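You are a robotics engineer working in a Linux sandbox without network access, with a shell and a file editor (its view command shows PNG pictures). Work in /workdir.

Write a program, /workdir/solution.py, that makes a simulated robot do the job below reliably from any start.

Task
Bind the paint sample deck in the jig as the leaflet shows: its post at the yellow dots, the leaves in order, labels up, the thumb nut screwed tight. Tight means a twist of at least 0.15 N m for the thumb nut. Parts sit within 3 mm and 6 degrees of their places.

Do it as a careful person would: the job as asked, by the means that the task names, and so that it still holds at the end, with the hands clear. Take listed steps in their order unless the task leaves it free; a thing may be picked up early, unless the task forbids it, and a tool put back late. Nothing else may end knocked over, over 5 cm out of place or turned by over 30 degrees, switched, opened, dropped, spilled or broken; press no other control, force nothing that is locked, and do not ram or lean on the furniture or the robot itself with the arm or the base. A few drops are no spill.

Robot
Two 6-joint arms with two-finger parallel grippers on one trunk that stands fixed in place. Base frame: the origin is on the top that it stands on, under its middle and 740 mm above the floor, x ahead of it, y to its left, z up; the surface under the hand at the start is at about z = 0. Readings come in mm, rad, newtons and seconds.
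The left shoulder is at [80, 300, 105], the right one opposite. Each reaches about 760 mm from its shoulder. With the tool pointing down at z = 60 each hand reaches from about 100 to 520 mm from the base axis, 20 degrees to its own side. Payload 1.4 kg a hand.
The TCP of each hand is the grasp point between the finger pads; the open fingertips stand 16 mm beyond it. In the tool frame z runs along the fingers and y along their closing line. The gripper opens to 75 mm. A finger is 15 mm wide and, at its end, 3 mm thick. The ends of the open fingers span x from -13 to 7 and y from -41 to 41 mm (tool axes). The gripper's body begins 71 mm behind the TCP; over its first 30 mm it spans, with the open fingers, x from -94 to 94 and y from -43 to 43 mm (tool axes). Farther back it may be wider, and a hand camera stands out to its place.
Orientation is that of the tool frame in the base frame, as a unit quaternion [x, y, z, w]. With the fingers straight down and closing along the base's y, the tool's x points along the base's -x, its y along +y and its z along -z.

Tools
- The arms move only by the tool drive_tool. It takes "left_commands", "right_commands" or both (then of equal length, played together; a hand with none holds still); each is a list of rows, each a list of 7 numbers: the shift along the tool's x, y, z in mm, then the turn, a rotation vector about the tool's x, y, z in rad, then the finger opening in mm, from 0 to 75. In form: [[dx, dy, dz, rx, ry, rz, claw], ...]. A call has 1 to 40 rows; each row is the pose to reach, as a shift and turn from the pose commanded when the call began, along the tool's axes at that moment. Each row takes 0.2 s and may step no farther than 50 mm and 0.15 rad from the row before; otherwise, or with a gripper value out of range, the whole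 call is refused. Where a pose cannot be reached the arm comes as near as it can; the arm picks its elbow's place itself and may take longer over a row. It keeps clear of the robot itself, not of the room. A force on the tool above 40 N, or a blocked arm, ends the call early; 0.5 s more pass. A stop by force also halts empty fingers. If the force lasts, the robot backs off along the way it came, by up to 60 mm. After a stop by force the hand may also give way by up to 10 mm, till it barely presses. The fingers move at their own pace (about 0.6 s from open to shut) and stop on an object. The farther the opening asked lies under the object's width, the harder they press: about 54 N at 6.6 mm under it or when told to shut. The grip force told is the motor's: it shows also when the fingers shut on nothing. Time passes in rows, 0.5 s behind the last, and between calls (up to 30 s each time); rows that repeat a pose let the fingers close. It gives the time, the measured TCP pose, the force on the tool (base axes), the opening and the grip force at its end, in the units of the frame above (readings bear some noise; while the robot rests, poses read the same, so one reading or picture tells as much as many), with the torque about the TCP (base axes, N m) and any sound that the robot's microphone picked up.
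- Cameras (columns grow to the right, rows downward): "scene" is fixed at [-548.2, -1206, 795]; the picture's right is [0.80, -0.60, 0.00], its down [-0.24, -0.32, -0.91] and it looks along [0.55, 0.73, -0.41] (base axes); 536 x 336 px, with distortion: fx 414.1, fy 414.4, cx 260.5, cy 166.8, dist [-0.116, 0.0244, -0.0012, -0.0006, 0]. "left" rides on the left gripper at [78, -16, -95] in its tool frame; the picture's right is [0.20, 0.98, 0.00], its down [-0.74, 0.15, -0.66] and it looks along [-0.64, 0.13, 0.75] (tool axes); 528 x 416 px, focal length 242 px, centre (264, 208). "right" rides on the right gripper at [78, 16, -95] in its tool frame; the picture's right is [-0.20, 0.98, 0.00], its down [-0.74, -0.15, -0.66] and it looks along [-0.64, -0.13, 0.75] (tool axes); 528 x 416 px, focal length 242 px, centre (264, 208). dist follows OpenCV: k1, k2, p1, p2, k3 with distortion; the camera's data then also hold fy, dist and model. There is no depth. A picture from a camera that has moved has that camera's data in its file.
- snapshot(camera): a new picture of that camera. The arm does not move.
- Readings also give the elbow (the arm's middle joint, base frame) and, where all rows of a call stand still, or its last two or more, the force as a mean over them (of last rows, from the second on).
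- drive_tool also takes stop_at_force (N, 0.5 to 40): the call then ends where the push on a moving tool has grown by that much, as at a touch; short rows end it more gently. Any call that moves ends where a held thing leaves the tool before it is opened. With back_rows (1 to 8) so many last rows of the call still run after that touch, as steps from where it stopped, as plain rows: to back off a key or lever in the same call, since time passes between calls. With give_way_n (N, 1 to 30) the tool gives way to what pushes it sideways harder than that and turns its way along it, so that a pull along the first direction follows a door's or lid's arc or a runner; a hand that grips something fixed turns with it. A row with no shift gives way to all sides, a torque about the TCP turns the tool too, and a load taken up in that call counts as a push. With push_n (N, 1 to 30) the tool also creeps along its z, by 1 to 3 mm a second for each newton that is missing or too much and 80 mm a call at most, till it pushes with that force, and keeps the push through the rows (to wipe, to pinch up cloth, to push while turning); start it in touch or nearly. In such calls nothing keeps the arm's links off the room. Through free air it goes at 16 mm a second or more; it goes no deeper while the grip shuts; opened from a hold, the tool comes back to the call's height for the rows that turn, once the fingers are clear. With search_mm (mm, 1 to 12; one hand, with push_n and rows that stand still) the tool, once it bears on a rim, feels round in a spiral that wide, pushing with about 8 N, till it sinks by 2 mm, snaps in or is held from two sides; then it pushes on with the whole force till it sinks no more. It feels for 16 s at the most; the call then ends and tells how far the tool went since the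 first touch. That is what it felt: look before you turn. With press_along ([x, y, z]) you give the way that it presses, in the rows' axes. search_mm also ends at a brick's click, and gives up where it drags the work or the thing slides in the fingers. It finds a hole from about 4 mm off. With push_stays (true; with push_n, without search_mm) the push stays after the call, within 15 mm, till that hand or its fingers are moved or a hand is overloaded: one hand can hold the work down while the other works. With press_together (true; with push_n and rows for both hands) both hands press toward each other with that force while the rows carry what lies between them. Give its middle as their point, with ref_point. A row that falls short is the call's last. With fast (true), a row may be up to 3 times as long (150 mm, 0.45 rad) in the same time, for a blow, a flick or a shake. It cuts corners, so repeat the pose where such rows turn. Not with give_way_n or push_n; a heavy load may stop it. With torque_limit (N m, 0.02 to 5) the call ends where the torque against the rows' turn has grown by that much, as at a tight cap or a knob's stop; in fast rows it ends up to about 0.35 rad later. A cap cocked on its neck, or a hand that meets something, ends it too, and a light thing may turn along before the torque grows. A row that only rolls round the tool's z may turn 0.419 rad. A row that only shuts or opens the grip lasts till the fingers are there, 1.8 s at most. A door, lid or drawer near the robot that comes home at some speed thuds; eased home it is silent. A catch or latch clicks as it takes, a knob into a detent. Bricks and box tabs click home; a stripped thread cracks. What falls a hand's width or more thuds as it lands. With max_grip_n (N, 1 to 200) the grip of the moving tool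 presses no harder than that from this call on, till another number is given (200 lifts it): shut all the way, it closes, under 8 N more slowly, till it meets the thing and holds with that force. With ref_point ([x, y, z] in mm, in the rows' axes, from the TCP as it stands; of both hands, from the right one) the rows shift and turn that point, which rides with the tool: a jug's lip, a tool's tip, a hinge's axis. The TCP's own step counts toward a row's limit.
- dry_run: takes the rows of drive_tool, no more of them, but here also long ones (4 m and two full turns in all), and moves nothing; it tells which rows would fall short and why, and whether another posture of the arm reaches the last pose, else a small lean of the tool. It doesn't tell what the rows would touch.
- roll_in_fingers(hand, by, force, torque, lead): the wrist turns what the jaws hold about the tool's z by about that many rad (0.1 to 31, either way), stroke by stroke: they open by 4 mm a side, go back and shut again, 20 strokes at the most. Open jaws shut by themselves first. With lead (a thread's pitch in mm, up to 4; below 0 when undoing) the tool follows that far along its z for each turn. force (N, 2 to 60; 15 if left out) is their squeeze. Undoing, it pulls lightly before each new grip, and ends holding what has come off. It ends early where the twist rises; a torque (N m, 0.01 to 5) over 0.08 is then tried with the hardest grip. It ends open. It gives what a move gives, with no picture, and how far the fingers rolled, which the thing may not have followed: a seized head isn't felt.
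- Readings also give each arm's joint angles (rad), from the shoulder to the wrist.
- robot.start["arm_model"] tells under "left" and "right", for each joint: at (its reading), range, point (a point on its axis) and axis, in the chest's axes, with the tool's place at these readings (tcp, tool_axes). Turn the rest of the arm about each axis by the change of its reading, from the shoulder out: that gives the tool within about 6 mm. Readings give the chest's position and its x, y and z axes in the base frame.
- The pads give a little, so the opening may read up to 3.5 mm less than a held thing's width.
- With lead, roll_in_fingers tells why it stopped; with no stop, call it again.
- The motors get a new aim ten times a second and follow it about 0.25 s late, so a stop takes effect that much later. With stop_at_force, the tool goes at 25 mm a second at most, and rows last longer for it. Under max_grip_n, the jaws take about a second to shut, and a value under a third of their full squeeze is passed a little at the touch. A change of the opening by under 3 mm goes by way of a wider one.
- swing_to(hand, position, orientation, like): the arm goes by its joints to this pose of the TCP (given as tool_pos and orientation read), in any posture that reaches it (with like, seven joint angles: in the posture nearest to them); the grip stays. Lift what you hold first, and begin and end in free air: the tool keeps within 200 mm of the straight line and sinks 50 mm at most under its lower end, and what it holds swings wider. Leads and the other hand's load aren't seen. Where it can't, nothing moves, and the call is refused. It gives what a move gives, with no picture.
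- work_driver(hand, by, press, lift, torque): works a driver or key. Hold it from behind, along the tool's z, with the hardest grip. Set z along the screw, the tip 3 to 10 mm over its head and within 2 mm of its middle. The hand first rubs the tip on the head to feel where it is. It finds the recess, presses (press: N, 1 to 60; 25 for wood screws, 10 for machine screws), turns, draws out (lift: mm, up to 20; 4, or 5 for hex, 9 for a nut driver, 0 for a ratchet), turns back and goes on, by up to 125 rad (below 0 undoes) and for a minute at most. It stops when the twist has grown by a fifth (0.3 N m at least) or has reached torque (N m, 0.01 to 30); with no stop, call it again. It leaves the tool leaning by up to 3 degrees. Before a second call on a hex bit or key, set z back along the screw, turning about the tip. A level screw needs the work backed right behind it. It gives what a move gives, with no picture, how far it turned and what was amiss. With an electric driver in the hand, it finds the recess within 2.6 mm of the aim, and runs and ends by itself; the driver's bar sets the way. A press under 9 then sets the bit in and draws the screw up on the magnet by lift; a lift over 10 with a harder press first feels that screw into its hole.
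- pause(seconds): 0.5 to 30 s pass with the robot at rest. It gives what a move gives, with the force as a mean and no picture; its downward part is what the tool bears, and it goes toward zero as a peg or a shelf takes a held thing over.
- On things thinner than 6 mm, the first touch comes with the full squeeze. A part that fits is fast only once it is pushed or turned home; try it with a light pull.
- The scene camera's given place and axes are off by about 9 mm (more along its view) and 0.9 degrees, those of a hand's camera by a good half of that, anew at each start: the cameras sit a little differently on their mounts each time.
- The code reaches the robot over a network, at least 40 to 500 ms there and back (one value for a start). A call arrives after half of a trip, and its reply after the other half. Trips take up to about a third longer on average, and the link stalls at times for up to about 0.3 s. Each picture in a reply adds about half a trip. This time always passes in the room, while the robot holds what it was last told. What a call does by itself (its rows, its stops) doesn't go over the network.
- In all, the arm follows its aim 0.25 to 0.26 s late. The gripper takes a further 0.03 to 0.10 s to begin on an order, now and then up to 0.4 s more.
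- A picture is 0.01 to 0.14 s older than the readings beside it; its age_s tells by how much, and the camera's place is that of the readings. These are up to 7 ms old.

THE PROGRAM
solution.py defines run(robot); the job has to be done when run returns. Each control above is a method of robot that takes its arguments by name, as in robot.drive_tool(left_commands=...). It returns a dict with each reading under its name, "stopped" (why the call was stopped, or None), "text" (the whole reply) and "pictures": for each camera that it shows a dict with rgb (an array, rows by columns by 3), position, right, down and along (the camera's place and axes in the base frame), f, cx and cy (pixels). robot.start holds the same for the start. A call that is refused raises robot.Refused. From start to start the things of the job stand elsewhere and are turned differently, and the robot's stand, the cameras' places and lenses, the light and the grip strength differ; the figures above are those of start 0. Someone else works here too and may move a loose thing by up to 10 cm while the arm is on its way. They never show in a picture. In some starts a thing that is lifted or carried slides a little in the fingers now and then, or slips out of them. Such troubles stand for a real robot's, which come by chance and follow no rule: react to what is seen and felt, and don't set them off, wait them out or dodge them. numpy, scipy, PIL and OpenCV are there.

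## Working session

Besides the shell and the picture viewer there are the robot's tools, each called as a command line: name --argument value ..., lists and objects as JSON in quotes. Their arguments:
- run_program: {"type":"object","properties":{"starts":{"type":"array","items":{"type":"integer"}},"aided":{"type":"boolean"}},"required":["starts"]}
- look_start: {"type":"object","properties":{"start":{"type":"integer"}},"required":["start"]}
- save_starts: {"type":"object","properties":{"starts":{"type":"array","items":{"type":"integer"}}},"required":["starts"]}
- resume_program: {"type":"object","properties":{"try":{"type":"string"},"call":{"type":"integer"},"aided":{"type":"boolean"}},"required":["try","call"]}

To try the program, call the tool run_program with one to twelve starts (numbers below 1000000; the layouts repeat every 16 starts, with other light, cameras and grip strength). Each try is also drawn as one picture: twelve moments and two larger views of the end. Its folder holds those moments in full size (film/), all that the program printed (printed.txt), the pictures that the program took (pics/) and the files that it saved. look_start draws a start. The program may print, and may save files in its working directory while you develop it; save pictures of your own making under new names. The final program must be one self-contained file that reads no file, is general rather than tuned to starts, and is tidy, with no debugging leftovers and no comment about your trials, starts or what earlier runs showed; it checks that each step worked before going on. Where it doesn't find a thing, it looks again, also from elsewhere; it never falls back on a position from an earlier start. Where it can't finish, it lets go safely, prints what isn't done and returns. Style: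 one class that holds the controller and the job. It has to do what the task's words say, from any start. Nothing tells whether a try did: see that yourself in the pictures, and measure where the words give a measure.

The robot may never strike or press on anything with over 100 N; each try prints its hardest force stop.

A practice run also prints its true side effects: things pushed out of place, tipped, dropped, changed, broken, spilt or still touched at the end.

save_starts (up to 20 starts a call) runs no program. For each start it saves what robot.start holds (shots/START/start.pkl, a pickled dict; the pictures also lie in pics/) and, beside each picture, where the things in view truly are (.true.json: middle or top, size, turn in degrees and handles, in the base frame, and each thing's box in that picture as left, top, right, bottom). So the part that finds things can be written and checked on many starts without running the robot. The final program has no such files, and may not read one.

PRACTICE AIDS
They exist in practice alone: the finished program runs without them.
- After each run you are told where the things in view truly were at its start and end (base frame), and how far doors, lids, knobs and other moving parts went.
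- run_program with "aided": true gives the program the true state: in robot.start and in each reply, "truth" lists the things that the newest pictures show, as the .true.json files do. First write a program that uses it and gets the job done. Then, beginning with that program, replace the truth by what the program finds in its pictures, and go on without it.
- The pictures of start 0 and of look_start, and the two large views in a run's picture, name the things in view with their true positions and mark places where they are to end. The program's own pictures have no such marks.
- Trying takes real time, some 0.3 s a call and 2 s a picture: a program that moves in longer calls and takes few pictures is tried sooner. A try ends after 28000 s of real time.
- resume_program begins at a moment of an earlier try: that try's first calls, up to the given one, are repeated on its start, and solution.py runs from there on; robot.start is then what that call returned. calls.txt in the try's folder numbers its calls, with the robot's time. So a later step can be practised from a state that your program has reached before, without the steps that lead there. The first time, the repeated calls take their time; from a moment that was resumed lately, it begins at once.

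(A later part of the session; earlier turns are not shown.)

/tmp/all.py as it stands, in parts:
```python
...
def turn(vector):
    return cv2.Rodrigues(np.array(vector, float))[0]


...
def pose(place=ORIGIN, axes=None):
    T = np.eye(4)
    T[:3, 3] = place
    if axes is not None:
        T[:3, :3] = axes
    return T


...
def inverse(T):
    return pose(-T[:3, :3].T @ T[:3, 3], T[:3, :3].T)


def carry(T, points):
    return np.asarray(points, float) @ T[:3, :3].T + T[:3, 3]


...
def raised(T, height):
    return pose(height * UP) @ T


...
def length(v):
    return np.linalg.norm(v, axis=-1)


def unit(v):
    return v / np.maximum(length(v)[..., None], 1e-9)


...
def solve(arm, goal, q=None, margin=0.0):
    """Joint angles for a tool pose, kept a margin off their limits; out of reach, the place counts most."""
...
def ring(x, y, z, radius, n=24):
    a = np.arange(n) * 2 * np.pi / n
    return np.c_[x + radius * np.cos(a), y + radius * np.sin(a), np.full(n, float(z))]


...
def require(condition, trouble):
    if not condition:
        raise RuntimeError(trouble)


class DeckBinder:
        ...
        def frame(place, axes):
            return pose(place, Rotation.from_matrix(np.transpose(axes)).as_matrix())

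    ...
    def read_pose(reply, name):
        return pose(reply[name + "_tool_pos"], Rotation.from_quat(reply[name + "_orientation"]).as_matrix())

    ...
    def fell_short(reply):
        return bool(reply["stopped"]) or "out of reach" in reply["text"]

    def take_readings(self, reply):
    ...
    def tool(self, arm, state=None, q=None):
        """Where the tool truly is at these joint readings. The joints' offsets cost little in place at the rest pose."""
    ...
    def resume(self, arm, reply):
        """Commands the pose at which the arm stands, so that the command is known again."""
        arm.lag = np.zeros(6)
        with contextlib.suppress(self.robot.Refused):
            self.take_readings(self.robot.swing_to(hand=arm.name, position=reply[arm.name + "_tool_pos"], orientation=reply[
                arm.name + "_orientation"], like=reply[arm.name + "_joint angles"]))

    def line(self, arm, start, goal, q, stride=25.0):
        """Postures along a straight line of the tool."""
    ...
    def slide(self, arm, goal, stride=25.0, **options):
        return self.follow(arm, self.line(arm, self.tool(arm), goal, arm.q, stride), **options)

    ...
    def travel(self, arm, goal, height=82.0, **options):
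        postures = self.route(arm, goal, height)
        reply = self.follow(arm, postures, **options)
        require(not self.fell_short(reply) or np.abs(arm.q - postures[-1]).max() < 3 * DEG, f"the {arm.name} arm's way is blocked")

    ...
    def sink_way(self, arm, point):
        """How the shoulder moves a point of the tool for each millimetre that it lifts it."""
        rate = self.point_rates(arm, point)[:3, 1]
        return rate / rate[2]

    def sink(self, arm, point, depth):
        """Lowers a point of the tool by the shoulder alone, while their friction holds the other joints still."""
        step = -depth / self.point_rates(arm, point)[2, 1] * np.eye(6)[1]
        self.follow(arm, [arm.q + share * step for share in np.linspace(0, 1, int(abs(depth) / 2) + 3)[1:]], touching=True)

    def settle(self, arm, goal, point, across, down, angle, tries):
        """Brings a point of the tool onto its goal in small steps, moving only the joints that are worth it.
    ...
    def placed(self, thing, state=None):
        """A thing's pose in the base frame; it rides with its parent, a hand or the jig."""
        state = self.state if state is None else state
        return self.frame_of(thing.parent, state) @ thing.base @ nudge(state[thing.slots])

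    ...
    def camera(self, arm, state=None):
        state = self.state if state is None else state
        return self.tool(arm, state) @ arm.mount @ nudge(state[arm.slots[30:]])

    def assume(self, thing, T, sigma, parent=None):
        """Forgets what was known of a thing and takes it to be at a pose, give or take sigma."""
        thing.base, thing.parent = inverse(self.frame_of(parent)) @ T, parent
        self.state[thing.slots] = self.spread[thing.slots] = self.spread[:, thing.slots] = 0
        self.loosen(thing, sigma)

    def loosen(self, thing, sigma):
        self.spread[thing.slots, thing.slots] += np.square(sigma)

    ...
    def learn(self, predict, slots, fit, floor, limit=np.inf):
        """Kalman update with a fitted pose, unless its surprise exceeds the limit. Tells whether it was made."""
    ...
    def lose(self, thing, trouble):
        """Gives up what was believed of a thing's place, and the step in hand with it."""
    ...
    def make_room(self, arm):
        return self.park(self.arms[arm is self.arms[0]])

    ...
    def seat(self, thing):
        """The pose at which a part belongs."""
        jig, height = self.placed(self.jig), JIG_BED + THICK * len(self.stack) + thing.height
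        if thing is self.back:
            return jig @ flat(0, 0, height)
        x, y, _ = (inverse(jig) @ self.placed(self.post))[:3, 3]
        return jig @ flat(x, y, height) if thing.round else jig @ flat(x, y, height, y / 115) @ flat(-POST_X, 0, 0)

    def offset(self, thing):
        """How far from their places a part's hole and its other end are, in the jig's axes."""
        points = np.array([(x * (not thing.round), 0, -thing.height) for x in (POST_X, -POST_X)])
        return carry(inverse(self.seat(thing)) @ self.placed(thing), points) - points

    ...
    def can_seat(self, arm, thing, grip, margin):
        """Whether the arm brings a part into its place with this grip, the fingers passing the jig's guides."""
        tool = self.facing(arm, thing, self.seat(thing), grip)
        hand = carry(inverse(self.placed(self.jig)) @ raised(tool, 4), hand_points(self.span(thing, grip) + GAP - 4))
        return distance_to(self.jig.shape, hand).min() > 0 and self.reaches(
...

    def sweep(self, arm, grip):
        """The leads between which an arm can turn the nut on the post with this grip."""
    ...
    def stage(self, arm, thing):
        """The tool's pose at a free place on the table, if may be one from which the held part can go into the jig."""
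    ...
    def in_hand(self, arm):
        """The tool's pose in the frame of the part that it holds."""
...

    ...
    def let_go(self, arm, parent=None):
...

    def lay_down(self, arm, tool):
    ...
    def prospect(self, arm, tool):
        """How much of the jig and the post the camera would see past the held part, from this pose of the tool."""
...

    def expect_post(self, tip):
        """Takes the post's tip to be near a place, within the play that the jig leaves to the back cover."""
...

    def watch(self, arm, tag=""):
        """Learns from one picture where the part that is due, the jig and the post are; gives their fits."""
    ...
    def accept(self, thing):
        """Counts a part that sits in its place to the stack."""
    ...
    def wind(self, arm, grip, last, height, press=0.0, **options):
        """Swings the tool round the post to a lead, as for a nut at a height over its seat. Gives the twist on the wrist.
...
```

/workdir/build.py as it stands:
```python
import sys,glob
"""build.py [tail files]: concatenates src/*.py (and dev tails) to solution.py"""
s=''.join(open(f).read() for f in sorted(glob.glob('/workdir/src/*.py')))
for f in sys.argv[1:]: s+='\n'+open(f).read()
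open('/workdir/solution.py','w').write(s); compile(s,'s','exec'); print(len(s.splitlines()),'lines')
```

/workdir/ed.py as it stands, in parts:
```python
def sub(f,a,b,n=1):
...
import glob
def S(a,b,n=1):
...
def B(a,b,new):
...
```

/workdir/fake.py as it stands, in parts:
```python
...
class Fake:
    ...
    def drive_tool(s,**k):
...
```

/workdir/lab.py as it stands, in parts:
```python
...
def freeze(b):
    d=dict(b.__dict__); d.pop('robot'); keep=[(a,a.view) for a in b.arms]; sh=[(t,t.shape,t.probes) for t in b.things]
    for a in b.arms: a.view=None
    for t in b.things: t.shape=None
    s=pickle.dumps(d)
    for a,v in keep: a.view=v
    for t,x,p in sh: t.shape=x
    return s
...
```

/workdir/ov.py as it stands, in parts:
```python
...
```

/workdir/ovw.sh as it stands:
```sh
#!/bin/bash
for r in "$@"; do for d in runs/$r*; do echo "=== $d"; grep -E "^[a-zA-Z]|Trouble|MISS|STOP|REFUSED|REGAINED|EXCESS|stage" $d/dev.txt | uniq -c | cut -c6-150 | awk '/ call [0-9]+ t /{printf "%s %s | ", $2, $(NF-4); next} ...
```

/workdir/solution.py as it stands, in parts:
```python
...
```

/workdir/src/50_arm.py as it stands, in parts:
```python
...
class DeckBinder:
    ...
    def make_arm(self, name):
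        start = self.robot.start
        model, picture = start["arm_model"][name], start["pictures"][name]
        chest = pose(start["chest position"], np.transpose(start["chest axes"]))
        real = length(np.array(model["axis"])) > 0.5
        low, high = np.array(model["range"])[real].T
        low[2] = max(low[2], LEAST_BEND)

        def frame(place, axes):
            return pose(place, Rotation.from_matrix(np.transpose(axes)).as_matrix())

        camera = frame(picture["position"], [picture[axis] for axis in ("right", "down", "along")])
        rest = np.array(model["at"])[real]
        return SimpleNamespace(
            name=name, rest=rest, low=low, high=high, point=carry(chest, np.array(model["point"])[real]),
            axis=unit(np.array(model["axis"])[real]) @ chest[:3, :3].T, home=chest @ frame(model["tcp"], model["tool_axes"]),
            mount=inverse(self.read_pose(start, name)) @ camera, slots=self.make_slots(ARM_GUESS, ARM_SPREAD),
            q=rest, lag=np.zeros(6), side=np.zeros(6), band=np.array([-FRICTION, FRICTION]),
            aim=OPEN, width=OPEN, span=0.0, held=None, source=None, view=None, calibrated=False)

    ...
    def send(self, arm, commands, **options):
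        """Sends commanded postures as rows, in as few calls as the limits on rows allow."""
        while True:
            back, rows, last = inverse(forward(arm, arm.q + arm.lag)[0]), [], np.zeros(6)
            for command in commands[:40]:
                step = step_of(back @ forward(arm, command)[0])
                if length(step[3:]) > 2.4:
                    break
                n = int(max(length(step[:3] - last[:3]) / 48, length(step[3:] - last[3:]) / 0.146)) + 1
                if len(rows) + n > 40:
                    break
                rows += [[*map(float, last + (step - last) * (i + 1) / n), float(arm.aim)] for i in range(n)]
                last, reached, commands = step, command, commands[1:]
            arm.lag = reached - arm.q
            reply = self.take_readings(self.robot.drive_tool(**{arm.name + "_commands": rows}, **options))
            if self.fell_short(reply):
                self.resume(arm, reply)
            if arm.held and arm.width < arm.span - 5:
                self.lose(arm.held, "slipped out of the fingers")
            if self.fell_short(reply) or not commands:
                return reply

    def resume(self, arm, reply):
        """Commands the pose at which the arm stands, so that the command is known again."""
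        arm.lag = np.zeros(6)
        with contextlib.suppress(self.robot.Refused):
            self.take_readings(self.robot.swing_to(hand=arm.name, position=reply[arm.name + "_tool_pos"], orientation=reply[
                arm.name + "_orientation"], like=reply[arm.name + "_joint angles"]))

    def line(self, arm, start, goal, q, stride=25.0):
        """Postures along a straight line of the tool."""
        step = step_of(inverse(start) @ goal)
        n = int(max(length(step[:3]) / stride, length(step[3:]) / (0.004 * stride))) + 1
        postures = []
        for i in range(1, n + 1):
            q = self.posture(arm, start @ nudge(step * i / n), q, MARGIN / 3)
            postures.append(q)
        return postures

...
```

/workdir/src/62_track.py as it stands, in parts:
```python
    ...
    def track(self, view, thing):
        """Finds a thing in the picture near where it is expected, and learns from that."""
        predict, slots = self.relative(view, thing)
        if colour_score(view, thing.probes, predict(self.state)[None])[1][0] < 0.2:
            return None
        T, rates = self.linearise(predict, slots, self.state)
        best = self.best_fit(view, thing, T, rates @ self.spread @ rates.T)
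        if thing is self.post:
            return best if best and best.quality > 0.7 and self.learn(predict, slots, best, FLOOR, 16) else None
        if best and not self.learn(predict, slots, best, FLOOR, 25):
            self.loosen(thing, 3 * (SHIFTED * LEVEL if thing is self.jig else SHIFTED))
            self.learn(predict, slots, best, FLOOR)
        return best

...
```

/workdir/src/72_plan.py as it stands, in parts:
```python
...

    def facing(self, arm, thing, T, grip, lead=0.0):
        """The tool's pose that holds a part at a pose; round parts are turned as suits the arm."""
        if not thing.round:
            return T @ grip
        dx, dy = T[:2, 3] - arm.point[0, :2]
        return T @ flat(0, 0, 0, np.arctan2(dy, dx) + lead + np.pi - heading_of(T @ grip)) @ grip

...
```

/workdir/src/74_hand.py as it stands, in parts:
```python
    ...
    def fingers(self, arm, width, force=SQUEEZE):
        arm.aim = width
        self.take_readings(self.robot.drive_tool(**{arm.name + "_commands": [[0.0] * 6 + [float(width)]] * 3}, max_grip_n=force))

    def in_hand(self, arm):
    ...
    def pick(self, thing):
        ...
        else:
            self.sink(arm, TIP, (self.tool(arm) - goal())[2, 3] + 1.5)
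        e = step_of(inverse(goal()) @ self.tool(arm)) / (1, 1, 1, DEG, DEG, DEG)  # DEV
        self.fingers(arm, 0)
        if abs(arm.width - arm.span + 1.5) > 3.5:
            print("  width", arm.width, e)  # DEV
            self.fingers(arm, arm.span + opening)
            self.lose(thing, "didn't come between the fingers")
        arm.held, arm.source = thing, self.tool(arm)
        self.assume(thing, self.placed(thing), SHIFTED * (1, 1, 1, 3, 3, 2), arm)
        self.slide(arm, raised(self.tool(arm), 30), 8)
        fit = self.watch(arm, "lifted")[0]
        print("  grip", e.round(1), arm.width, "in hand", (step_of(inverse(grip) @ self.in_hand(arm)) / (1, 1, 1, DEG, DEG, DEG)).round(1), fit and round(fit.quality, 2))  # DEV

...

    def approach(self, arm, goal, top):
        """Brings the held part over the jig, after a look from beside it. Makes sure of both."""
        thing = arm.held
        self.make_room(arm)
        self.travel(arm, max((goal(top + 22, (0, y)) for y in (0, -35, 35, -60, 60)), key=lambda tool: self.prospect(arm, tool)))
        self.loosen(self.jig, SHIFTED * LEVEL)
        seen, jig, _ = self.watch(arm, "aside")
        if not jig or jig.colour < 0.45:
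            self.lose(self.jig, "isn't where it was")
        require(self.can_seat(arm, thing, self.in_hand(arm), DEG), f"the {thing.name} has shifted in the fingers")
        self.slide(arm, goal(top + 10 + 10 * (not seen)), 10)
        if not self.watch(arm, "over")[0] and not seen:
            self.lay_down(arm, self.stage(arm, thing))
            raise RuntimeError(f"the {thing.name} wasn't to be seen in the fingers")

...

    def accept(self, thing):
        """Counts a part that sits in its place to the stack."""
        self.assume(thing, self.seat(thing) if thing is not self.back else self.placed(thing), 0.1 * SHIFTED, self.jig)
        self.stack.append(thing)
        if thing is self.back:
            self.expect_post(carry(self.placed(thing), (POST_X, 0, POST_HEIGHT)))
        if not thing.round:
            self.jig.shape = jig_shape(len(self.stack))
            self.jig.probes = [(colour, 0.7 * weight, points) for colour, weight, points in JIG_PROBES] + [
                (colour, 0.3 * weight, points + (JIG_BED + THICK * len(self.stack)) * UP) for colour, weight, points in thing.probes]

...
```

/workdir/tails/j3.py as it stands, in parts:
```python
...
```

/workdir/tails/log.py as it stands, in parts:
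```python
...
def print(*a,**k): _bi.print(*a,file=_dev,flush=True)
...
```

```bash
cd /workdir && cp /tmp/keep.py solution.py; sed -n '1,/^purple/p' runs/028_start348/dev.txt | cut -c1-150 | head -50; sed -n '/^blue leaf call/,/^teal/p' runs/028_start348/dev.txt | cut -c1-150; echo; sed -n '1,/^purple/p' runs/028_start337/dev.txt | cut -c1-150 | head -40
```

```text
back cover call 0 t 0 cpu 1
  plan right -10 20 [ 454.53 -214.65   22.35] 0 [57.  2. 20.] 19.0
    16 lifted 152/88/70 - - [  63.  -320.2   21.1] [ -1.    0.4 -90.6] [451.0, -214.0, 65.0] 180.0
  grip [ 0.2  0.   0.6 -0.1  0.1 -0. ] 4.9 in hand [-0.3 -0.8  4.8 -0.4 -0.6 -0.4] 0.89
    18 aside 151/96/97 144/78/100 - [ 2.7 -3.6 46.1] [-0.9  0.  -0.4] [333.0, 48.0, 94.0] -90.0
    20 over 151/95/97 138/73/100 - [ 0.1 -0.8 39.4] [-0.6  0.  -0.1] [331.0, 51.0, 86.0] -90.0
    22 low 150/85/93 146/82/100 - [ 0.1 -0.   7.1] [-0.3 -0.1  0.2] [331.0, 51.0, 54.0] -90.0
    27 aim 151/86/93 144/81/100 - [0.5 0.3 4.3] [-0.4 -0.1  0. ] [331.0, 51.0, 51.0] -89.0
        miss [-0.  -0.2]
    30 sunk 150/94/96 146/84/99 - [ 0.5 -0.7  2.1] [-0.4 -0.4  0.3] [331.0, 50.0, 49.0] -90.0
  MISS [0. 0. 0.]
    32 up 150/92/96 147/82/98 - [ 0.2 -1.   6.3] [-0.2 -0.7  0.3] [331.0, 50.0, 53.0] -90.0
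    37 aim 150/88/96 140/85/99 - [1.3 0.9 5. ] [ 0.  -0.9  0.6] [332.0, 51.0, 51.0] -89.0
        miss [-0.   0.3]
    40 sunk 148/92/97 145/83/99 - [ 1.2 -0.8  2.3] [-0.6 -0.3  0.6] [332.0, 50.0, 49.0] -89.0
  MISS [0. 0. 0.]
    42 up 149/96/97 146/85/100 - [ 0.8 -1.1  5.6] [-0.4 -0.4  0.5] [331.0, 50.0, 52.0] -90.0
    51 aim 150/79/93 151/82/98 - [-1.3 -0.7  5.2] [-0.6  0.5 -0.2] [329.0, 51.0, 53.0] -90.0
        miss [-0.7 -1.3]
    55 aim 150/86/94 146/80/99 - [-0.3  0.4  6.1] [-0.5  0.4  0.3] [330.0, 51.0, 53.0] -89.0
        miss [ 0.2 -0.4]
    58 sunk 146/92/96 158/84/100 - [-1.7 -1.3 -0.4] [0.1 1.1 0.1] [329.0, 50.0, 48.0] -89.0
  MISS [0. 0. 0.]
    60 up 149/91/96 160/80/100 - [-1.8 -1.4  2.6] [0.  0.8 0.3] [329.0, 50.0, 50.0] -90.0
Trouble: the back cover won't go in.
   at 60
    62 aside 149/95/97 211/76/100 - [-0.4 -2.2 56.8] [ 0.1 -0.2 -0.4] [330.0, 50.0, 103.0] -91.0
    64 over 149/93/97 144/73/100 - [ 0.9 -0.  43.6] [ 0.  -0.3 -0.4] [332.0, 51.0, 90.0] -90.0
    67 low 150/90/94 144/81/100 - [-0.3 -0.9  8.1] [-0.4  0.1 -0.1] [330.0, 50.0, 55.0] -90.0
    76 aim 150/82/96 139/81/97 - [ 0.5 -0.3  6.2] [-0.3  0.   0. ] [331.0, 51.0, 53.0] -90.0
        miss [-0.1 -1. ]
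    85 aim 150/88/95 138/82/100 - [ 0.8 -0.   7. ] [-0.3  0.   0.1] [331.0, 51.0, 54.0] -90.0
        miss [ 0.  -0.8]
    94 aim 150/83/91 139/84/100 - [ 0.4 -0.3  5.9] [-0.5  0.2  0. ] [331.0, 51.0, 53.0] -90.0
        miss [-0.3 -1. ]
    97 sunk 148/93/94 143/82/100 - [ 0.6 -0.6  2.7] [0.  0.  0.1] [331.0, 50.0, 50.0] -90.0
  MISS [0. 0. 0.]
    99 up 150/80/95 141/83/98 - [ 0.5 -0.7  6.7] [ 0.3 -0.3  0. ] [331.0, 50.0, 53.0] -90.0
    102 aim 148/85/93 137/84/100 - [1.3 0.3 6. ] [ 0.5 -0.5 -0.2] [332.0, 51.0, 53.0] -90.0
        miss [-0.2 -0.4]
    105 sunk 147/93/98 141/85/100 - [ 1.3 -0.5  2.6] [-0.1 -0.1  0.2] [332.0, 50.0, 50.0] -90.0
  MISS [0. 0. 0.]
    107 up 147/85/95 137/87/99 - [ 1.1 -0.8  6.5] [ 0.2 -0.4  0.3] [332.0, 50.0, 53.0] -90.0
    113 aim 147/86/94 138/82/100 - [-0.2  0.2  5. ] [0.4 0.  0.1] [330.0, 51.0, 52.0] -90.0
        miss [ 0.4 -0.4]
    116 sunk 138/92/98 153/81/100 - [-0.1 -0.8 -1.5] [-0.3  0.3  0. ] [331.0, 50.0, 46.0] -90.0
    119 done 167/88/99 250/86/83 - [0.4 0.1 0.6] [-0.7 -0.1 -0.1] [330.0, 51.0, 46.0] -90.0
purple leaf call 119 t 124 cpu 14
blue leaf call 148 t 159 cpu 16
  plan right -90 10 [ 385.59 -214.19   21.22] 0 [19.  0. -5.] 19.0
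    160 lifted 106/99/82 - - [  -4.2 -321.2   13.5] [ -0.1  -0.3 -90.1] [385.0, -213.0, 48.0] -180.0
  grip [ 0.1  0.4  0.4 -0.8  0.1  0.1] 45.2 in hand [ 0.1 -0.3  0.6 -0.4  0.3  0.4] 0.99
    163 aside 106/95/84 79/79/94 76/77/100 [  0.2 -61.7  24.3] [ 0.1 -0.1  0.1] [331.0, -11.0, 91.0] -90.0
    165 over 106/97/86 - - [-0.7 -0.7 12.1] [ 0.3  0.2 -0.3] [330.0, 51.0, 79.0] -91.0
    173 aim 106/98/88 38/89/100 - [-0.5  0.3  4.7] [-0.5  0.7 -0.3] [331.0, 51.0, 72.0] -90.0
        miss [-0.8 -0.2]
    175 aim 106/96/87 72/91/100 - [-2.2  1.9  1.2] [-0.4  0.5 -0.5] [332.0, 52.0, 72.0] -90.0
        miss [-2.5  1.6]
    184 aim 106/96/87 40/85/100 - [-0.5 -0.3  2.5] [-0.8 -0.4 -0.2] [334.0, 50.0, 73.0] -90.0
        miss [-0.8 -0.7]
    186 sunk 106/97/86 71/91/100 - [-1.9 -0.2 -6.9] [-1.7 -0.1 -0.2] [333.0, 49.0, 66.0] -90.0
  height 19.7
  height 20.3
  height 20.5
  height 20.6
  height 20.6
  height 20.9
    202 done - 143/81/37 - [ 0.3  1.1 10.6] [ 0.7 -0.6  0.2] [336.0, 50.0, 54.0] -90.0
Trouble: the blue leaf isn't to be seen in the jig.
   at 202
Trouble: the blue leaf isn't to be seen.
   at 227
  plan left 0 10 [336.72  50.26  55.43] 15 [19.  0. -5.] 19.0
    239 lifted 126/99/88 72/95/98 - [ 4.  -0.1 61.9] [  0.  -15.   -0.6] [336.0, 51.0, 82.0] -90.0
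  grip [ 0.4  0.5 -1.3  0.   0.2  0. ] 45.1 in hand [ 0.5  0.3 -0.2  0.4  0.1  0. ] 0.99
    241 aside 126/98/82 102/79/93 76/80/100 [ 0.4 58.6 23.2] [-0.2 -0.6 -0.4] [330.0, 109.0, 90.0] -90.0
    243 over 126/96/90 83/97/100 - [0.1 1.5 9.8] [-0.2  0.   0. ] [330.0, 52.0, 77.0] -89.0
    248 aim 126/97/86 77/93/100 - [ 0.2 -0.4  4.2] [ 0.   0.5 -0.1] [330.0, 50.0, 72.0] -89.0
        miss [-0.2  0. ]
    250 sunk 126/93/84 88/89/100 - [-0.9  0.5 -9.1] [1.1 2.  0. ] [329.0, 51.0, 60.0] -89.0
    254 done 141/89/86 202/88/42 70/75/100 [-0.2  0.5  0.5] [-0.1 -0.2  0. ] [330.0, 51.0, 35.0] -90.0
teal leaf call 254 t 304 cpu 27

back cover call 0 t 0 cpu 1
  plan right -11 20 [ 455.07 -212.79   20.72] 1 [57.  2. 20.] 19.0
    22 lifted 170/99/69 - - [  65.  -321.6   18.7] [ -0.4   0.4 -90.2] [452.0, -213.0, 65.0] 180.0
  grip [ 2.  -0.2  0.4  0.   0.4 -0.1] 5.0 in hand [ 2.  -0.5  4.7 -0.2  0.9 -0.4] 0.99
    24 aside 172/97/94 270/84/94 - [ 4.9 36.1 48.7] [ 3.8 -2.7  0.8] [334.0, 85.0, 94.0] -89.0
    26 over 172/90/84 182/85/100 - [-1.7  2.5 39.8] [0.  0.1 0.2] [328.0, 53.0, 88.0] -90.0
    30 low 163/82/92 211/91/96 - [-1.2 -1.1  6.4] [-0.5  0.2 -0.3] [329.0, 50.0, 55.0] -90.0
    35 aim 165/81/95 203/92/94 - [0.2 0.2 5.3] [-0.4  0.  -0.2] [330.0, 51.0, 53.0] -90.0
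        miss [-0.4 -0.4]
    38 sunk 157/92/88 222/92/99 - [-1.6 -0.6 -1.2] [0.  0.9 0. ] [329.0, 50.0, 48.0] -90.0
  MISS [0. 0. 0.]
    40 up 163/87/92 206/93/99 - [-0.9 -0.2  5. ] [0.3 0.2 0.1] [330.0, 50.0, 52.0] -90.0
    43 aim 165/93/96 202/88/100 - [1.3 0.5 3.6] [ 0.3 -0.5  0.2] [332.0, 51.0, 50.0] -89.0
        miss [0.1 0.1]
    46 sunk 165/95/96 210/92/100 - [ 1.1 -0.1  1.5] [-0.1 -0.6  0.3] [331.0, 50.0, 49.0] -90.0
  MISS [0. 0. 0.]
    48 up 164/95/95 206/89/100 - [ 0.7 -0.5  5. ] [ 0.2 -0.9  0.2] [331.0, 50.0, 52.0] -90.0
    52 aim 164/79/96 203/94/99 - [-0.5  0.2  5.4] [ 0.3 -0.5 -0.2] [330.0, 51.0, 53.0] -90.0
        miss [ 0.1 -0.4]
    55 sunk 158/93/89 221/91/97 - [-1.7 -0.5 -1. ] [-0.2  0.9 -0.3] [329.0, 50.0, 48.0] -90.0
  MISS [0. 0. 0.]
    57 up 163/88/91 208/92/100 - [-1.7 -0.4  4.1] [ 0.1  0.6 -0.1] [329.0, 50.0, 52.0] -90.0
Trouble: the back cover won't go in.
   at 57
    59 aside 174/90/99 289/77/99 - [-16.   15.1  52.7] [ 8.2  2.2 21.1] [319.0, 43.0, 101.0] -69.0
Trouble: the back cover has shifted in the fingers.
   at 59
  stage [317.17 -62.15  36.33] -103.5938241805341
  plan right 79 20 [258.86 -60.36   4.47] 0 [57.  2. 20.] 19.0
    72 lifted 179/97/71 305/89/99 - [ -76.2 -113.4    1. ] [-0.2  0.5  0.3] [254.0, -63.0, 47.0] -90.0
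  grip [ 1.1  0.6 -1.6  0.1  0.2  0.1] 5.0 in hand [ 0.8 -0.2 -0.2 -0.2  0.5  0.2] 0.98
    74 aside 178/93/96 259/86/99 - [ 1.9 35.1 54.4] [ 2.4 -2.  -0.4] [331.0, 85.0, 100.0] -90.0
    76 over 178/91/94 183/89/100 - [-3.2  0.8 37.9] [-0.3  0.2  0. ] [327.0, 51.0, 86.0] -90.0
    80 low 170/88/93 207/91/97 - [-1.4 -0.7  7.3] [-0.6  0.4  0. ] [329.0, 50.0, 56.0] -90.0
    83 aim 169/89/96 204/90/100 - [0.2 0.5 6.1] [-0.3  0.   0.5] [330.0, 51.0, 54.0] -89.0
        miss [-0.3 -0.1]
    86 sunk 158/96/96 230/91/100 - [-0.6 -0.5 -2.3] [-0.3  0.   0. ] [330.0, 50.0, 46.0] -90.0
    89 done 200/89/96 288/92/85 - [-0.6 -0.3  0.5] [-0.6  0.   0.2] [330.0, 50.0, 46.0] -90.0
purple leaf call 89 t 112 cpu 14
```

```bash
cd /workdir && STOP=260 timeout 200 python3 ov.py 028_start348:163 165 173 175 184 186 2>&1 | tail -5
```

```text
(no output)
```

View /workdir/v/a.png

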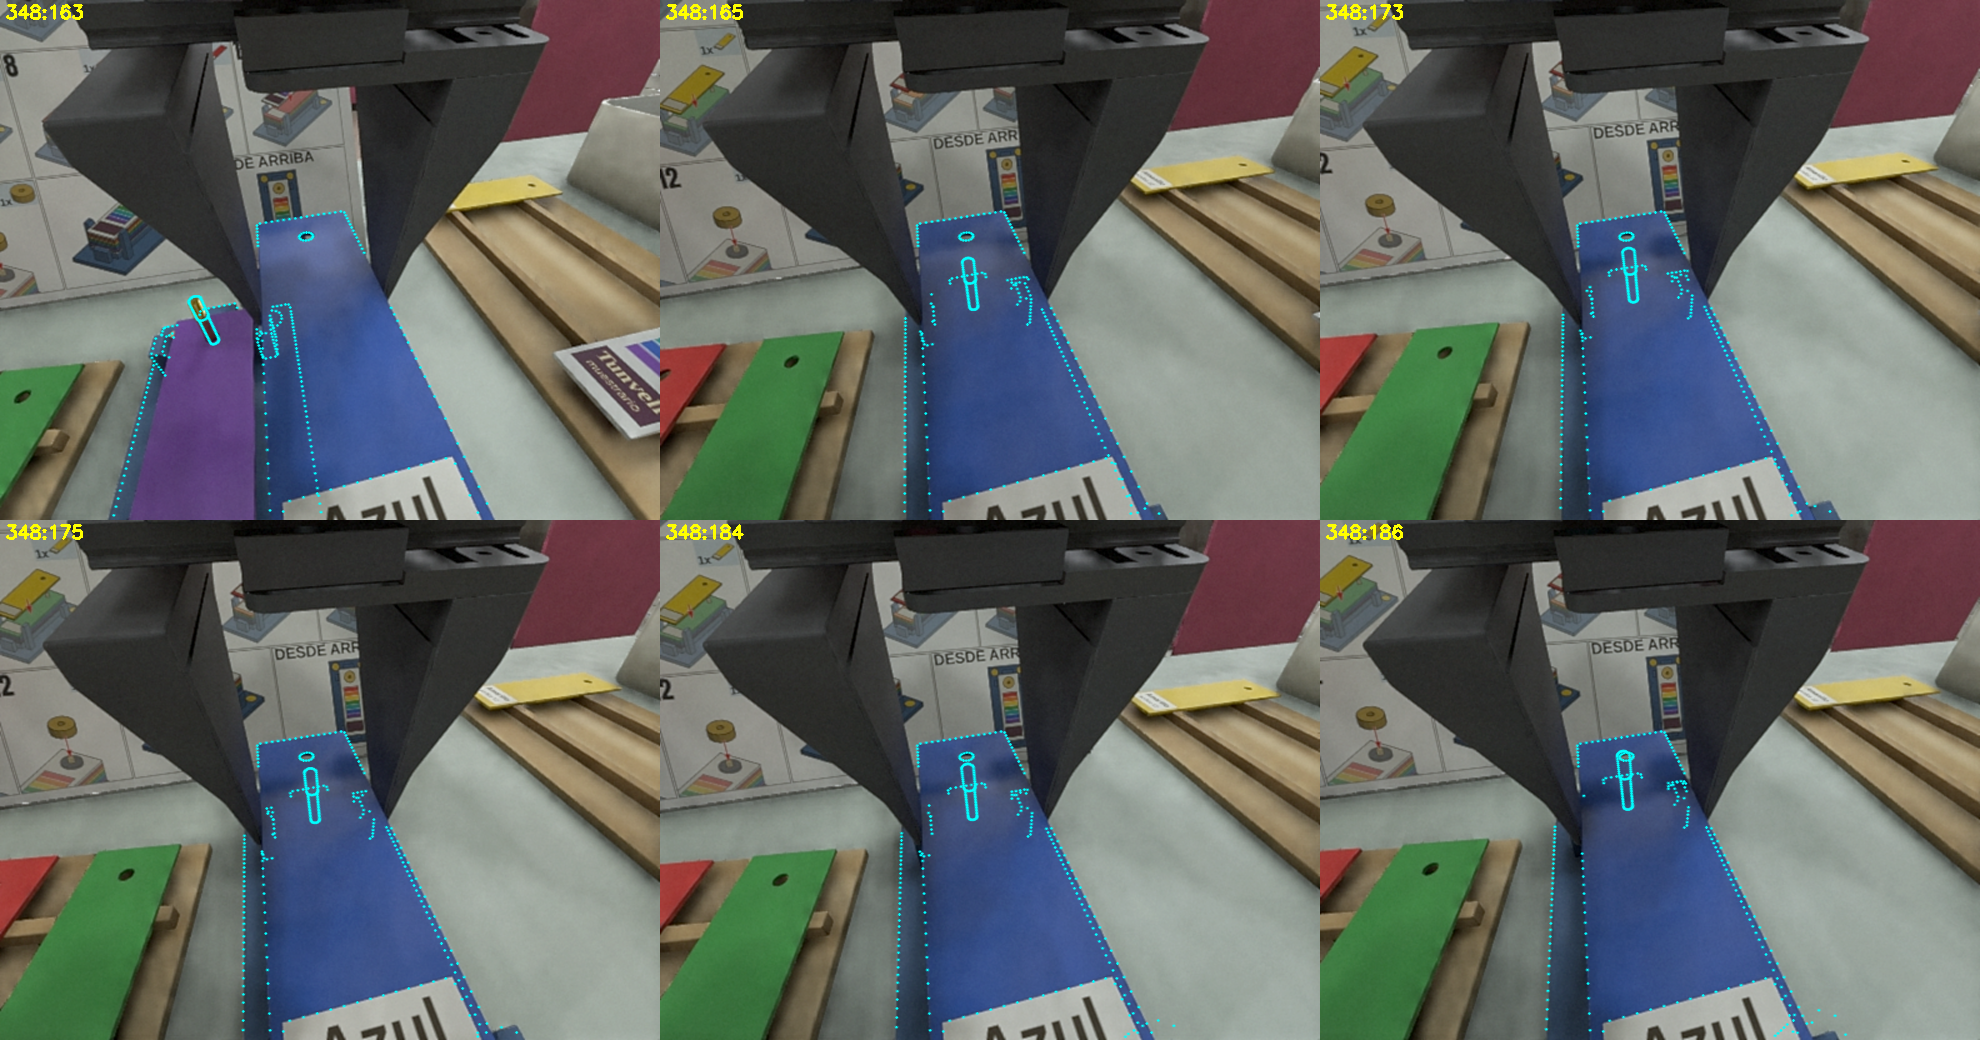

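```bash
cd /workdir && python3 - <<'E'
from ed import *
# commands known again for both arms after any stop
S('''            reply = self.take_readings(self.robot.drive_tool(**{arm.name + "_commands": rows}, **options))
            if self.fell_short(reply):
                self.resume(arm, reply)
''','''            reply = self.drive(arm, rows, **options)
''')
B('''    def resume(self, arm, reply):''','''    def line(''','''    def drive(self, arm, rows, **options):
        """Sends rows. A stop resets the commands of both arms, so then each is told the pose at which it stands."""
        reply = self.take_readings(self.robot.drive_tool(**{arm.name + "_commands": rows}, **options))
        for arm in self.arms * self.fell_short(reply):
            place, axes, joints = (reply[arm.name + key] for key in ("_tool_pos", "_orientation", "_joint angles"))
            arm.lag = solve(arm, self.read_pose(reply, arm.name), arm.q, -8 * DEG) - arm.q
            with contextlib.suppress(self.robot.Refused):
                self.take_readings(self.robot.swing_to(hand=arm.name, position=place, orientation=axes, like=joints))
        return reply

''')
S('''        self.take_readings(self.robot.drive_tool(**{arm.name + "_commands": [[0.0] * 6 + [float(width)]] * 3}, max_grip_n=force))
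''','''        self.drive(arm, [[0.0] * 6 + [float(width)]] * 3, max_grip_n=force)
''')
S('''span=0.0, held=None, source=None, view=None, calibrated=False)''','''span=0.0, held=None, source=None, bias=ORIGIN, lead=0.0, view=None, calibrated=False)''')
# a half hidden jig may not jump
S('''        if best and not self.learn(predict, slots, best, FLOOR, 25):
            self.loosen(''','''        if best and not self.learn(predict, slots, best, FLOOR, 25):
            if thing is self.jig and view.arm.held:  # too little of it shows to believe in a jump
                return None
            self.loosen(''')
S('''        arm.held, arm.source = thing, self.tool(arm)
        self.assume(thing, self.placed(thing), SHIFTED * (1, 1, 1, 3, 3, 2), arm)
''','''        arm.held, arm.source, arm.bias, arm.lead = thing, self.tool(arm), ORIGIN, 0.0
        self.assume(thing, self.placed(thing), SHIFTED * (1, 1, 1, 3, 3, 2), arm)
        if self.threaded(thing):  # it stays on the post, as the fingers may have the leaf below it too
            print("  RESEAT")  # DEV
            self.slide(arm, raised(self.tool(arm), 4), 2)
            self.lower(arm)
            return self.release(arm)
''')
S('''    def facing(self''','''    def entry(self):
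        """How far the post stands out of the stack."""
        return POST_HEIGHT - THICK * (len(self.stack) - 1)

    def threaded(self, thing):
        """Whether a leaf, the front cover or the washer is on the post, and about in line with the jig."""
        if thing in (self.back, self.nut):
            return False
        hole, end = self.offset(thing)
        return length(hole[:2]) < 2.5 and -5 < hole[2] < self.entry() - 4 and length(end[:2]) < 4

    def facing(self''')
B('''    def approach(self, arm, goal, top):''','''    def accept(self, thing):''','''    def over_seat(self, arm, height, aside=(0, 0)):
        """The tool's pose that holds its part at a height over its seat."""
        return self.facing(arm, arm.held, self.seat(arm.held) @ pose((*aside, height) - arm.bias), self.in_hand(arm), arm.lead)

    def spot_in_hand(self, arm):
        """The lower end of the held part's hole or post, in the tool's frame."""
        return carry(inverse(self.in_hand(arm)), (POST_X * (not arm.held.round), 0, -arm.held.height))

    def approach(self, arm, top):
        """Brings the held part over the jig, after a look from beside it. Makes sure of both."""
        thing = arm.held
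        self.make_room(arm)
        self.travel(arm, max((self.over_seat(arm, top + 22, (0, y)) for y in (0, -35, 35, -60, 60)),
                             key=lambda tool: self.prospect(arm, tool)))
        self.loosen(self.jig, SHIFTED * LEVEL)
        seen, jig, post = self.watch(arm, "aside")
        if not jig or (jig.colour < 0.45 and not post):
            self.lose(self.jig, "isn't where it was")
        require(self.can_seat(arm, thing, self.in_hand(arm), DEG), f"the {thing.name} has shifted in the fingers")
        self.slide(arm, self.over_seat(arm, top + 10 + 10 * (not seen)), 10)
        if not self.watch(arm, "over")[0] and not seen:
            self.lay_down(arm, self.stage(arm, thing))
            raise RuntimeError(f"the {thing.name} wasn't to be seen in the fingers")

    def descend(self, arm, aim, entry, depth):
        """Lines the held part up by eye, so that it passes an aim at the entry's height, and sinks it below that."""
        for _ in range(3):
            point = self.spot_in_hand(arm)
            way = self.sink_way(arm, point)
            self.settle(arm, pose(5 * way) @ self.over_seat(arm, entry - 0.5, aim), point, 0.55, 2.0, 1.5 * DEG, 8)
            self.watch(arm, "aim")
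            off = self.offset(arm.held)[0] + arm.bias
            miss = (off - (off[2] - entry + 0.5) * way @ self.seat(arm.held)[:3, :3])[:2] - aim
            print("        miss", miss.round(1))  # DEV
            if length(miss) < 0.75:
                break
        self.sink(arm, point, off[2] - entry + depth + 3)

    def landing(self, arm):
        """Looks how far from its seat the held part has come to rest."""
        self.loosen(arm.held, 0.5 * SHIFTED)
        self.loosen(self.jig, 0.2 * SHIFTED * LEVEL)
        self.watch(arm, "sunk")
        return self.offset(arm.held) + arm.bias

    def bed(self, arm):
        """Lowers the back cover between the jig's guides and stops. Where it lands on a stop, it's drawn off that."""
        top, entry = JIG_TOP - JIG_BED, JIG_STOP - JIG_BED
        self.approach(arm, top)
        self.settle(arm, self.over_seat(arm, top + 6), carry(inverse(self.in_hand(arm)), (-58, 0, 0)), 1.5, 3, 1.5 * DEG, 4)
        self.slide(arm, self.over_seat(arm, entry + 9), 4)
        self.watch(arm, "low")
        self.descend(arm, (-0.3, 0), entry, 1.0)
        for push in (2.5, 3.0, 3.5, 4.0, 4.5):
            off = self.landing(arm)
            if off[:, 2].max() < 1.9 + 0.2 * push:
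                return
            print("  PUSH", off[:, 2].round(1))  # DEV
            self.slide(arm, self.over_seat(arm, -1, (-push * np.sign(off[0, 0] + 0.4), 0)), 1, touching=True)
        raise RuntimeError("the back cover won't go in")

    def thread(self, arm, depth):
        """Brings the hole of the held part over the post's tip and down by a depth."""
        thing, entry = arm.held, self.entry()
        self.approach(arm, entry)
        outward = unit((self.sink_way(arm, TIP) @ self.seat(thing)[:3, :3])[:2])
        aims = [0.3 * outward] + [1.1 * turn(a * DEG * UP)[:2, :2] @ outward for a in (0, 120, 240)]
        feeler = -3.5 * outward  # the nut sinks too little to judge by eye alone, so it first feels for the height of the tip
        for attempt, aim in enumerate([feeler] * (thing is self.nut) + aims):
            self.descend(arm, aim, entry, depth)
            height = self.landing(arm)[0, 2]
            if aim is not feeler and height < entry - 0.6 * depth:
                return
            # Where the part came to rest tells how far off its distance from the camera was judged.
            sight = (self.camera(arm)[:3, 3] - carry(self.tool(arm), self.spot_in_hand(arm))) @ self.seat(thing)[:3, :3]
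            arm.bias = arm.bias + sight / sight[2] * np.clip(entry - 0.4 - height, -2.5, 2.5) / (1 + attempt)
            print("  FELT" if aim is feeler else "  MISS", arm.bias)  # DEV
            self.sink(arm, self.spot_in_hand(arm), -depth - 6)
            self.watch(arm, "up")
        raise RuntimeError(f"the {thing.name} won't go over the post")

    def lower(self, arm):
        """Slides the held part down the post, shaking it where it catches on the step below the thread."""
        self.slide(arm, self.over_seat(arm, 1), 3, touching=True)
        for aside in ring(0, 0, 0, 1.2, 6)[[0, 3, 1, 4, 2, 5], :2]:
            height = self.offset(arm.held)[0, 2] + arm.bias[2]
            if height < 7.8:
                return
            print("  height", round(height, 1))  # DEV
            self.slide(arm, self.over_seat(arm, height + 3, aside), 3, touching=True)
            self.slide(arm, self.over_seat(arm, 1, aside), 3, touching=True)
        require(self.watch(arm, "stuck")[2], f"the {arm.held.name} isn't on the post")

    def release(self, arm):
        """Lets go of the part in the jig and looks how it lies."""
        thing = arm.held
        self.let_go(arm, self.jig)
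        self.loosen(self.jig, 0.5 * SHIFTED * LEVEL)
        if thing is not self.back:
            self.expect_post(self.placed(self.post)[:3, 3])
        if not self.watch(arm, "done")[0]:
            self.lose(thing, "isn't to be seen in the jig")

    def put_in(self, arm):
        """Brings the held part into the jig; the nut is started on its thread."""
        arm.bias = ORIGIN
        if arm.held is self.back:
            self.bed(arm)
        elif arm.held is self.nut:
            first, last = self.sweep(arm, self.in_hand(arm))
            arm.lead = 0.7 * first
            self.thread(arm, PILOT)
            self.wind(arm, self.in_hand(arm), last, self.entry() - PILOT - arm.bias[2], PRESS, torque_limit=TWIST)
        else:
            self.thread(arm, 8.0)
            self.lower(arm)
        self.release(arm)

''')
S('self.spot_in_hand(','self.hole_in_hand(',0)
S('def spot_in_hand(','def hole_in_hand(')
E
grep -n "spot_in_hand\|resume" src/*.py; sed -i 's/|stage"/|stage|PUSH|RESEAT|height"/' ovw.sh; python3 build.py tails/log.py tails/j3.py; sed -n '1,/^purple/p' runs/028_start347/dev.txt | cut -c1-150 | head -30
```

```text
1514 lines
back cover call 0 t 0 cpu 0
  plan right 92 5 [ 438.7  -254.98   19.94] 11 [57. -0. 20.] 19.0
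Trouble: the back cover isn't where it was.
   at 11
  plan right 92 5 [ 438.73 -254.71   19.61] 11 [57. -0. 20.] 19.0
Trouble: the back cover isn't where it was.
   at 18
  plan right 92 5 [ 438.58 -254.61   20.06] 11 [57. -0. 20.] 19.0
Trouble: the back cover isn't where it was.
   at 25
  plan right 92 5 [ 438.41 -254.44   20.11] 11 [57. -0. 20.] 19.0
Trouble: the back cover isn't where it was.
   at 32
  plan right 92 0 [ 438.56 -254.39   19.91] 11 [-40.   0.  -5.] 19.0
    44 lifted 63/98/91 105/78/91 - [ 113.9 -314.     6.7] [  7.3  10.4 -73.5] [439.0, -256.0, 65.0] -178.0
  grip [ 0.   0.3 -1.  -0.8  0.1  0.1] 45.2 in hand [ 0.2 -0.3 -0.6 -0.8  0.2 -0.4] 0.98
  stage [189.96 -29.28  14.64] -14.16541177792374
  plan right 45 15 [229.47 -41.6    7.54] 0 [58.  1. 20.] 19.0
    58 lifted 145/95/78 255/79/100 - [ -96.8 -113.4   -0.3] [-0.1  0.6  3.5] [228.0, -44.0, 46.0] -103.0
  grip [ 0.4 -0.4 -0.8 -0.   0.1 -0. ] 5.0 in hand [ 1.1 -0.5  0.  -0.2  0.5  0.1] 0.95
    60 aside 145/84/87 139/87/100 - [-18.2   3.5  55.3] [-0.2 -0.5 -3. ] [337.0, 54.0, 102.0] -109.0
    62 over 145/84/83 133/83/100 - [-0.2 -1.2 39.7] [-0.5 -0.4  0.1] [353.0, 42.0, 86.0] -106.0
    65 low 145/87/93 166/86/100 - [ 0.5 -0.2  6.4] [-0.6 -0.1 -0.1] [354.0, 42.0, 54.0] -106.0
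    70 aim 145/91/97 169/85/100 - [0.4 0.1 3.4] [-0.4 -0.4  0.1] [354.0, 42.0, 51.0] -106.0
        miss [ 0.1 -0.4]
    73 sunk 139/84/95 228/88/99 - [-0.2  0.1 -2.5] [-0.3  0.   0. ] [353.0, 42.0, 46.0] -106.0
    76 done 167/79/93 258/86/61 - [0.1 0.3 0.2] [ 0.5 -0.8 -0.4] [353.0, 43.0, 46.0] -106.0
purple leaf call 76 t 118 cpu 20
```

```bash
cd /workdir && python3 - <<'E'
from ed import *
B('''    def drive(self, arm, rows, **options):''','''    def line(''','''    def drive(self, arm, rows, **options):
        reply = self.take_readings(self.robot.drive_tool(**{arm.name + "_commands": rows}, **options))
        if self.fell_short(reply):
            for each in self.arms:
                self.resume(each)
        return reply

    def resume(self, arm):
        """Commands the pose at which an arm stands, since a stop leaves the commands of both arms unknown."""
        place, axes, joints = (self.readings[arm.name + key] for key in ("_tool_pos", "_orientation", "_joint angles"))
        arm.lag = np.zeros(6)
        with contextlib.suppress(self.robot.Refused):
            self.take_readings(self.robot.swing_to(hand=arm.name, position=place, orientation=axes, like=joints))

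''')
S('''    def take_readings(self, reply):
''','''    def take_readings(self, reply):
        self.readings = reply
''')
S('''        self.random = np.random.default_rng(0)
''','''        self.random, self.readings = np.random.default_rng(0), None
''')
E
sed -i "s/d.pop('robot');/d.pop('robot'); d.pop('readings',None);/" lab.py
python3 build.py tails/log.py tails/j3.py; STOP=45 timeout 200 python3 ov.py 028_start347:11 18 2>&1 | tail -5; head -14 runs/028_start347/calls.txt | cut -c1-100
```

```text
1519 lines
1 1.9 s drive_tool
2 2.1 s snapshot
3 6.3 s drive_tool
4 6.5 s snapshot
5 9.8 s drive_tool
6 10.0 s snapshot
7 14.1 s drive_tool
8 14.2 s snapshot
9 16.5 s dry_run
10 19.9 s drive_tool
11 20.0 s snapshot
12 24.0 s drive_tool
13 24.1 s snapshot
14 26.6 s dry_run
```

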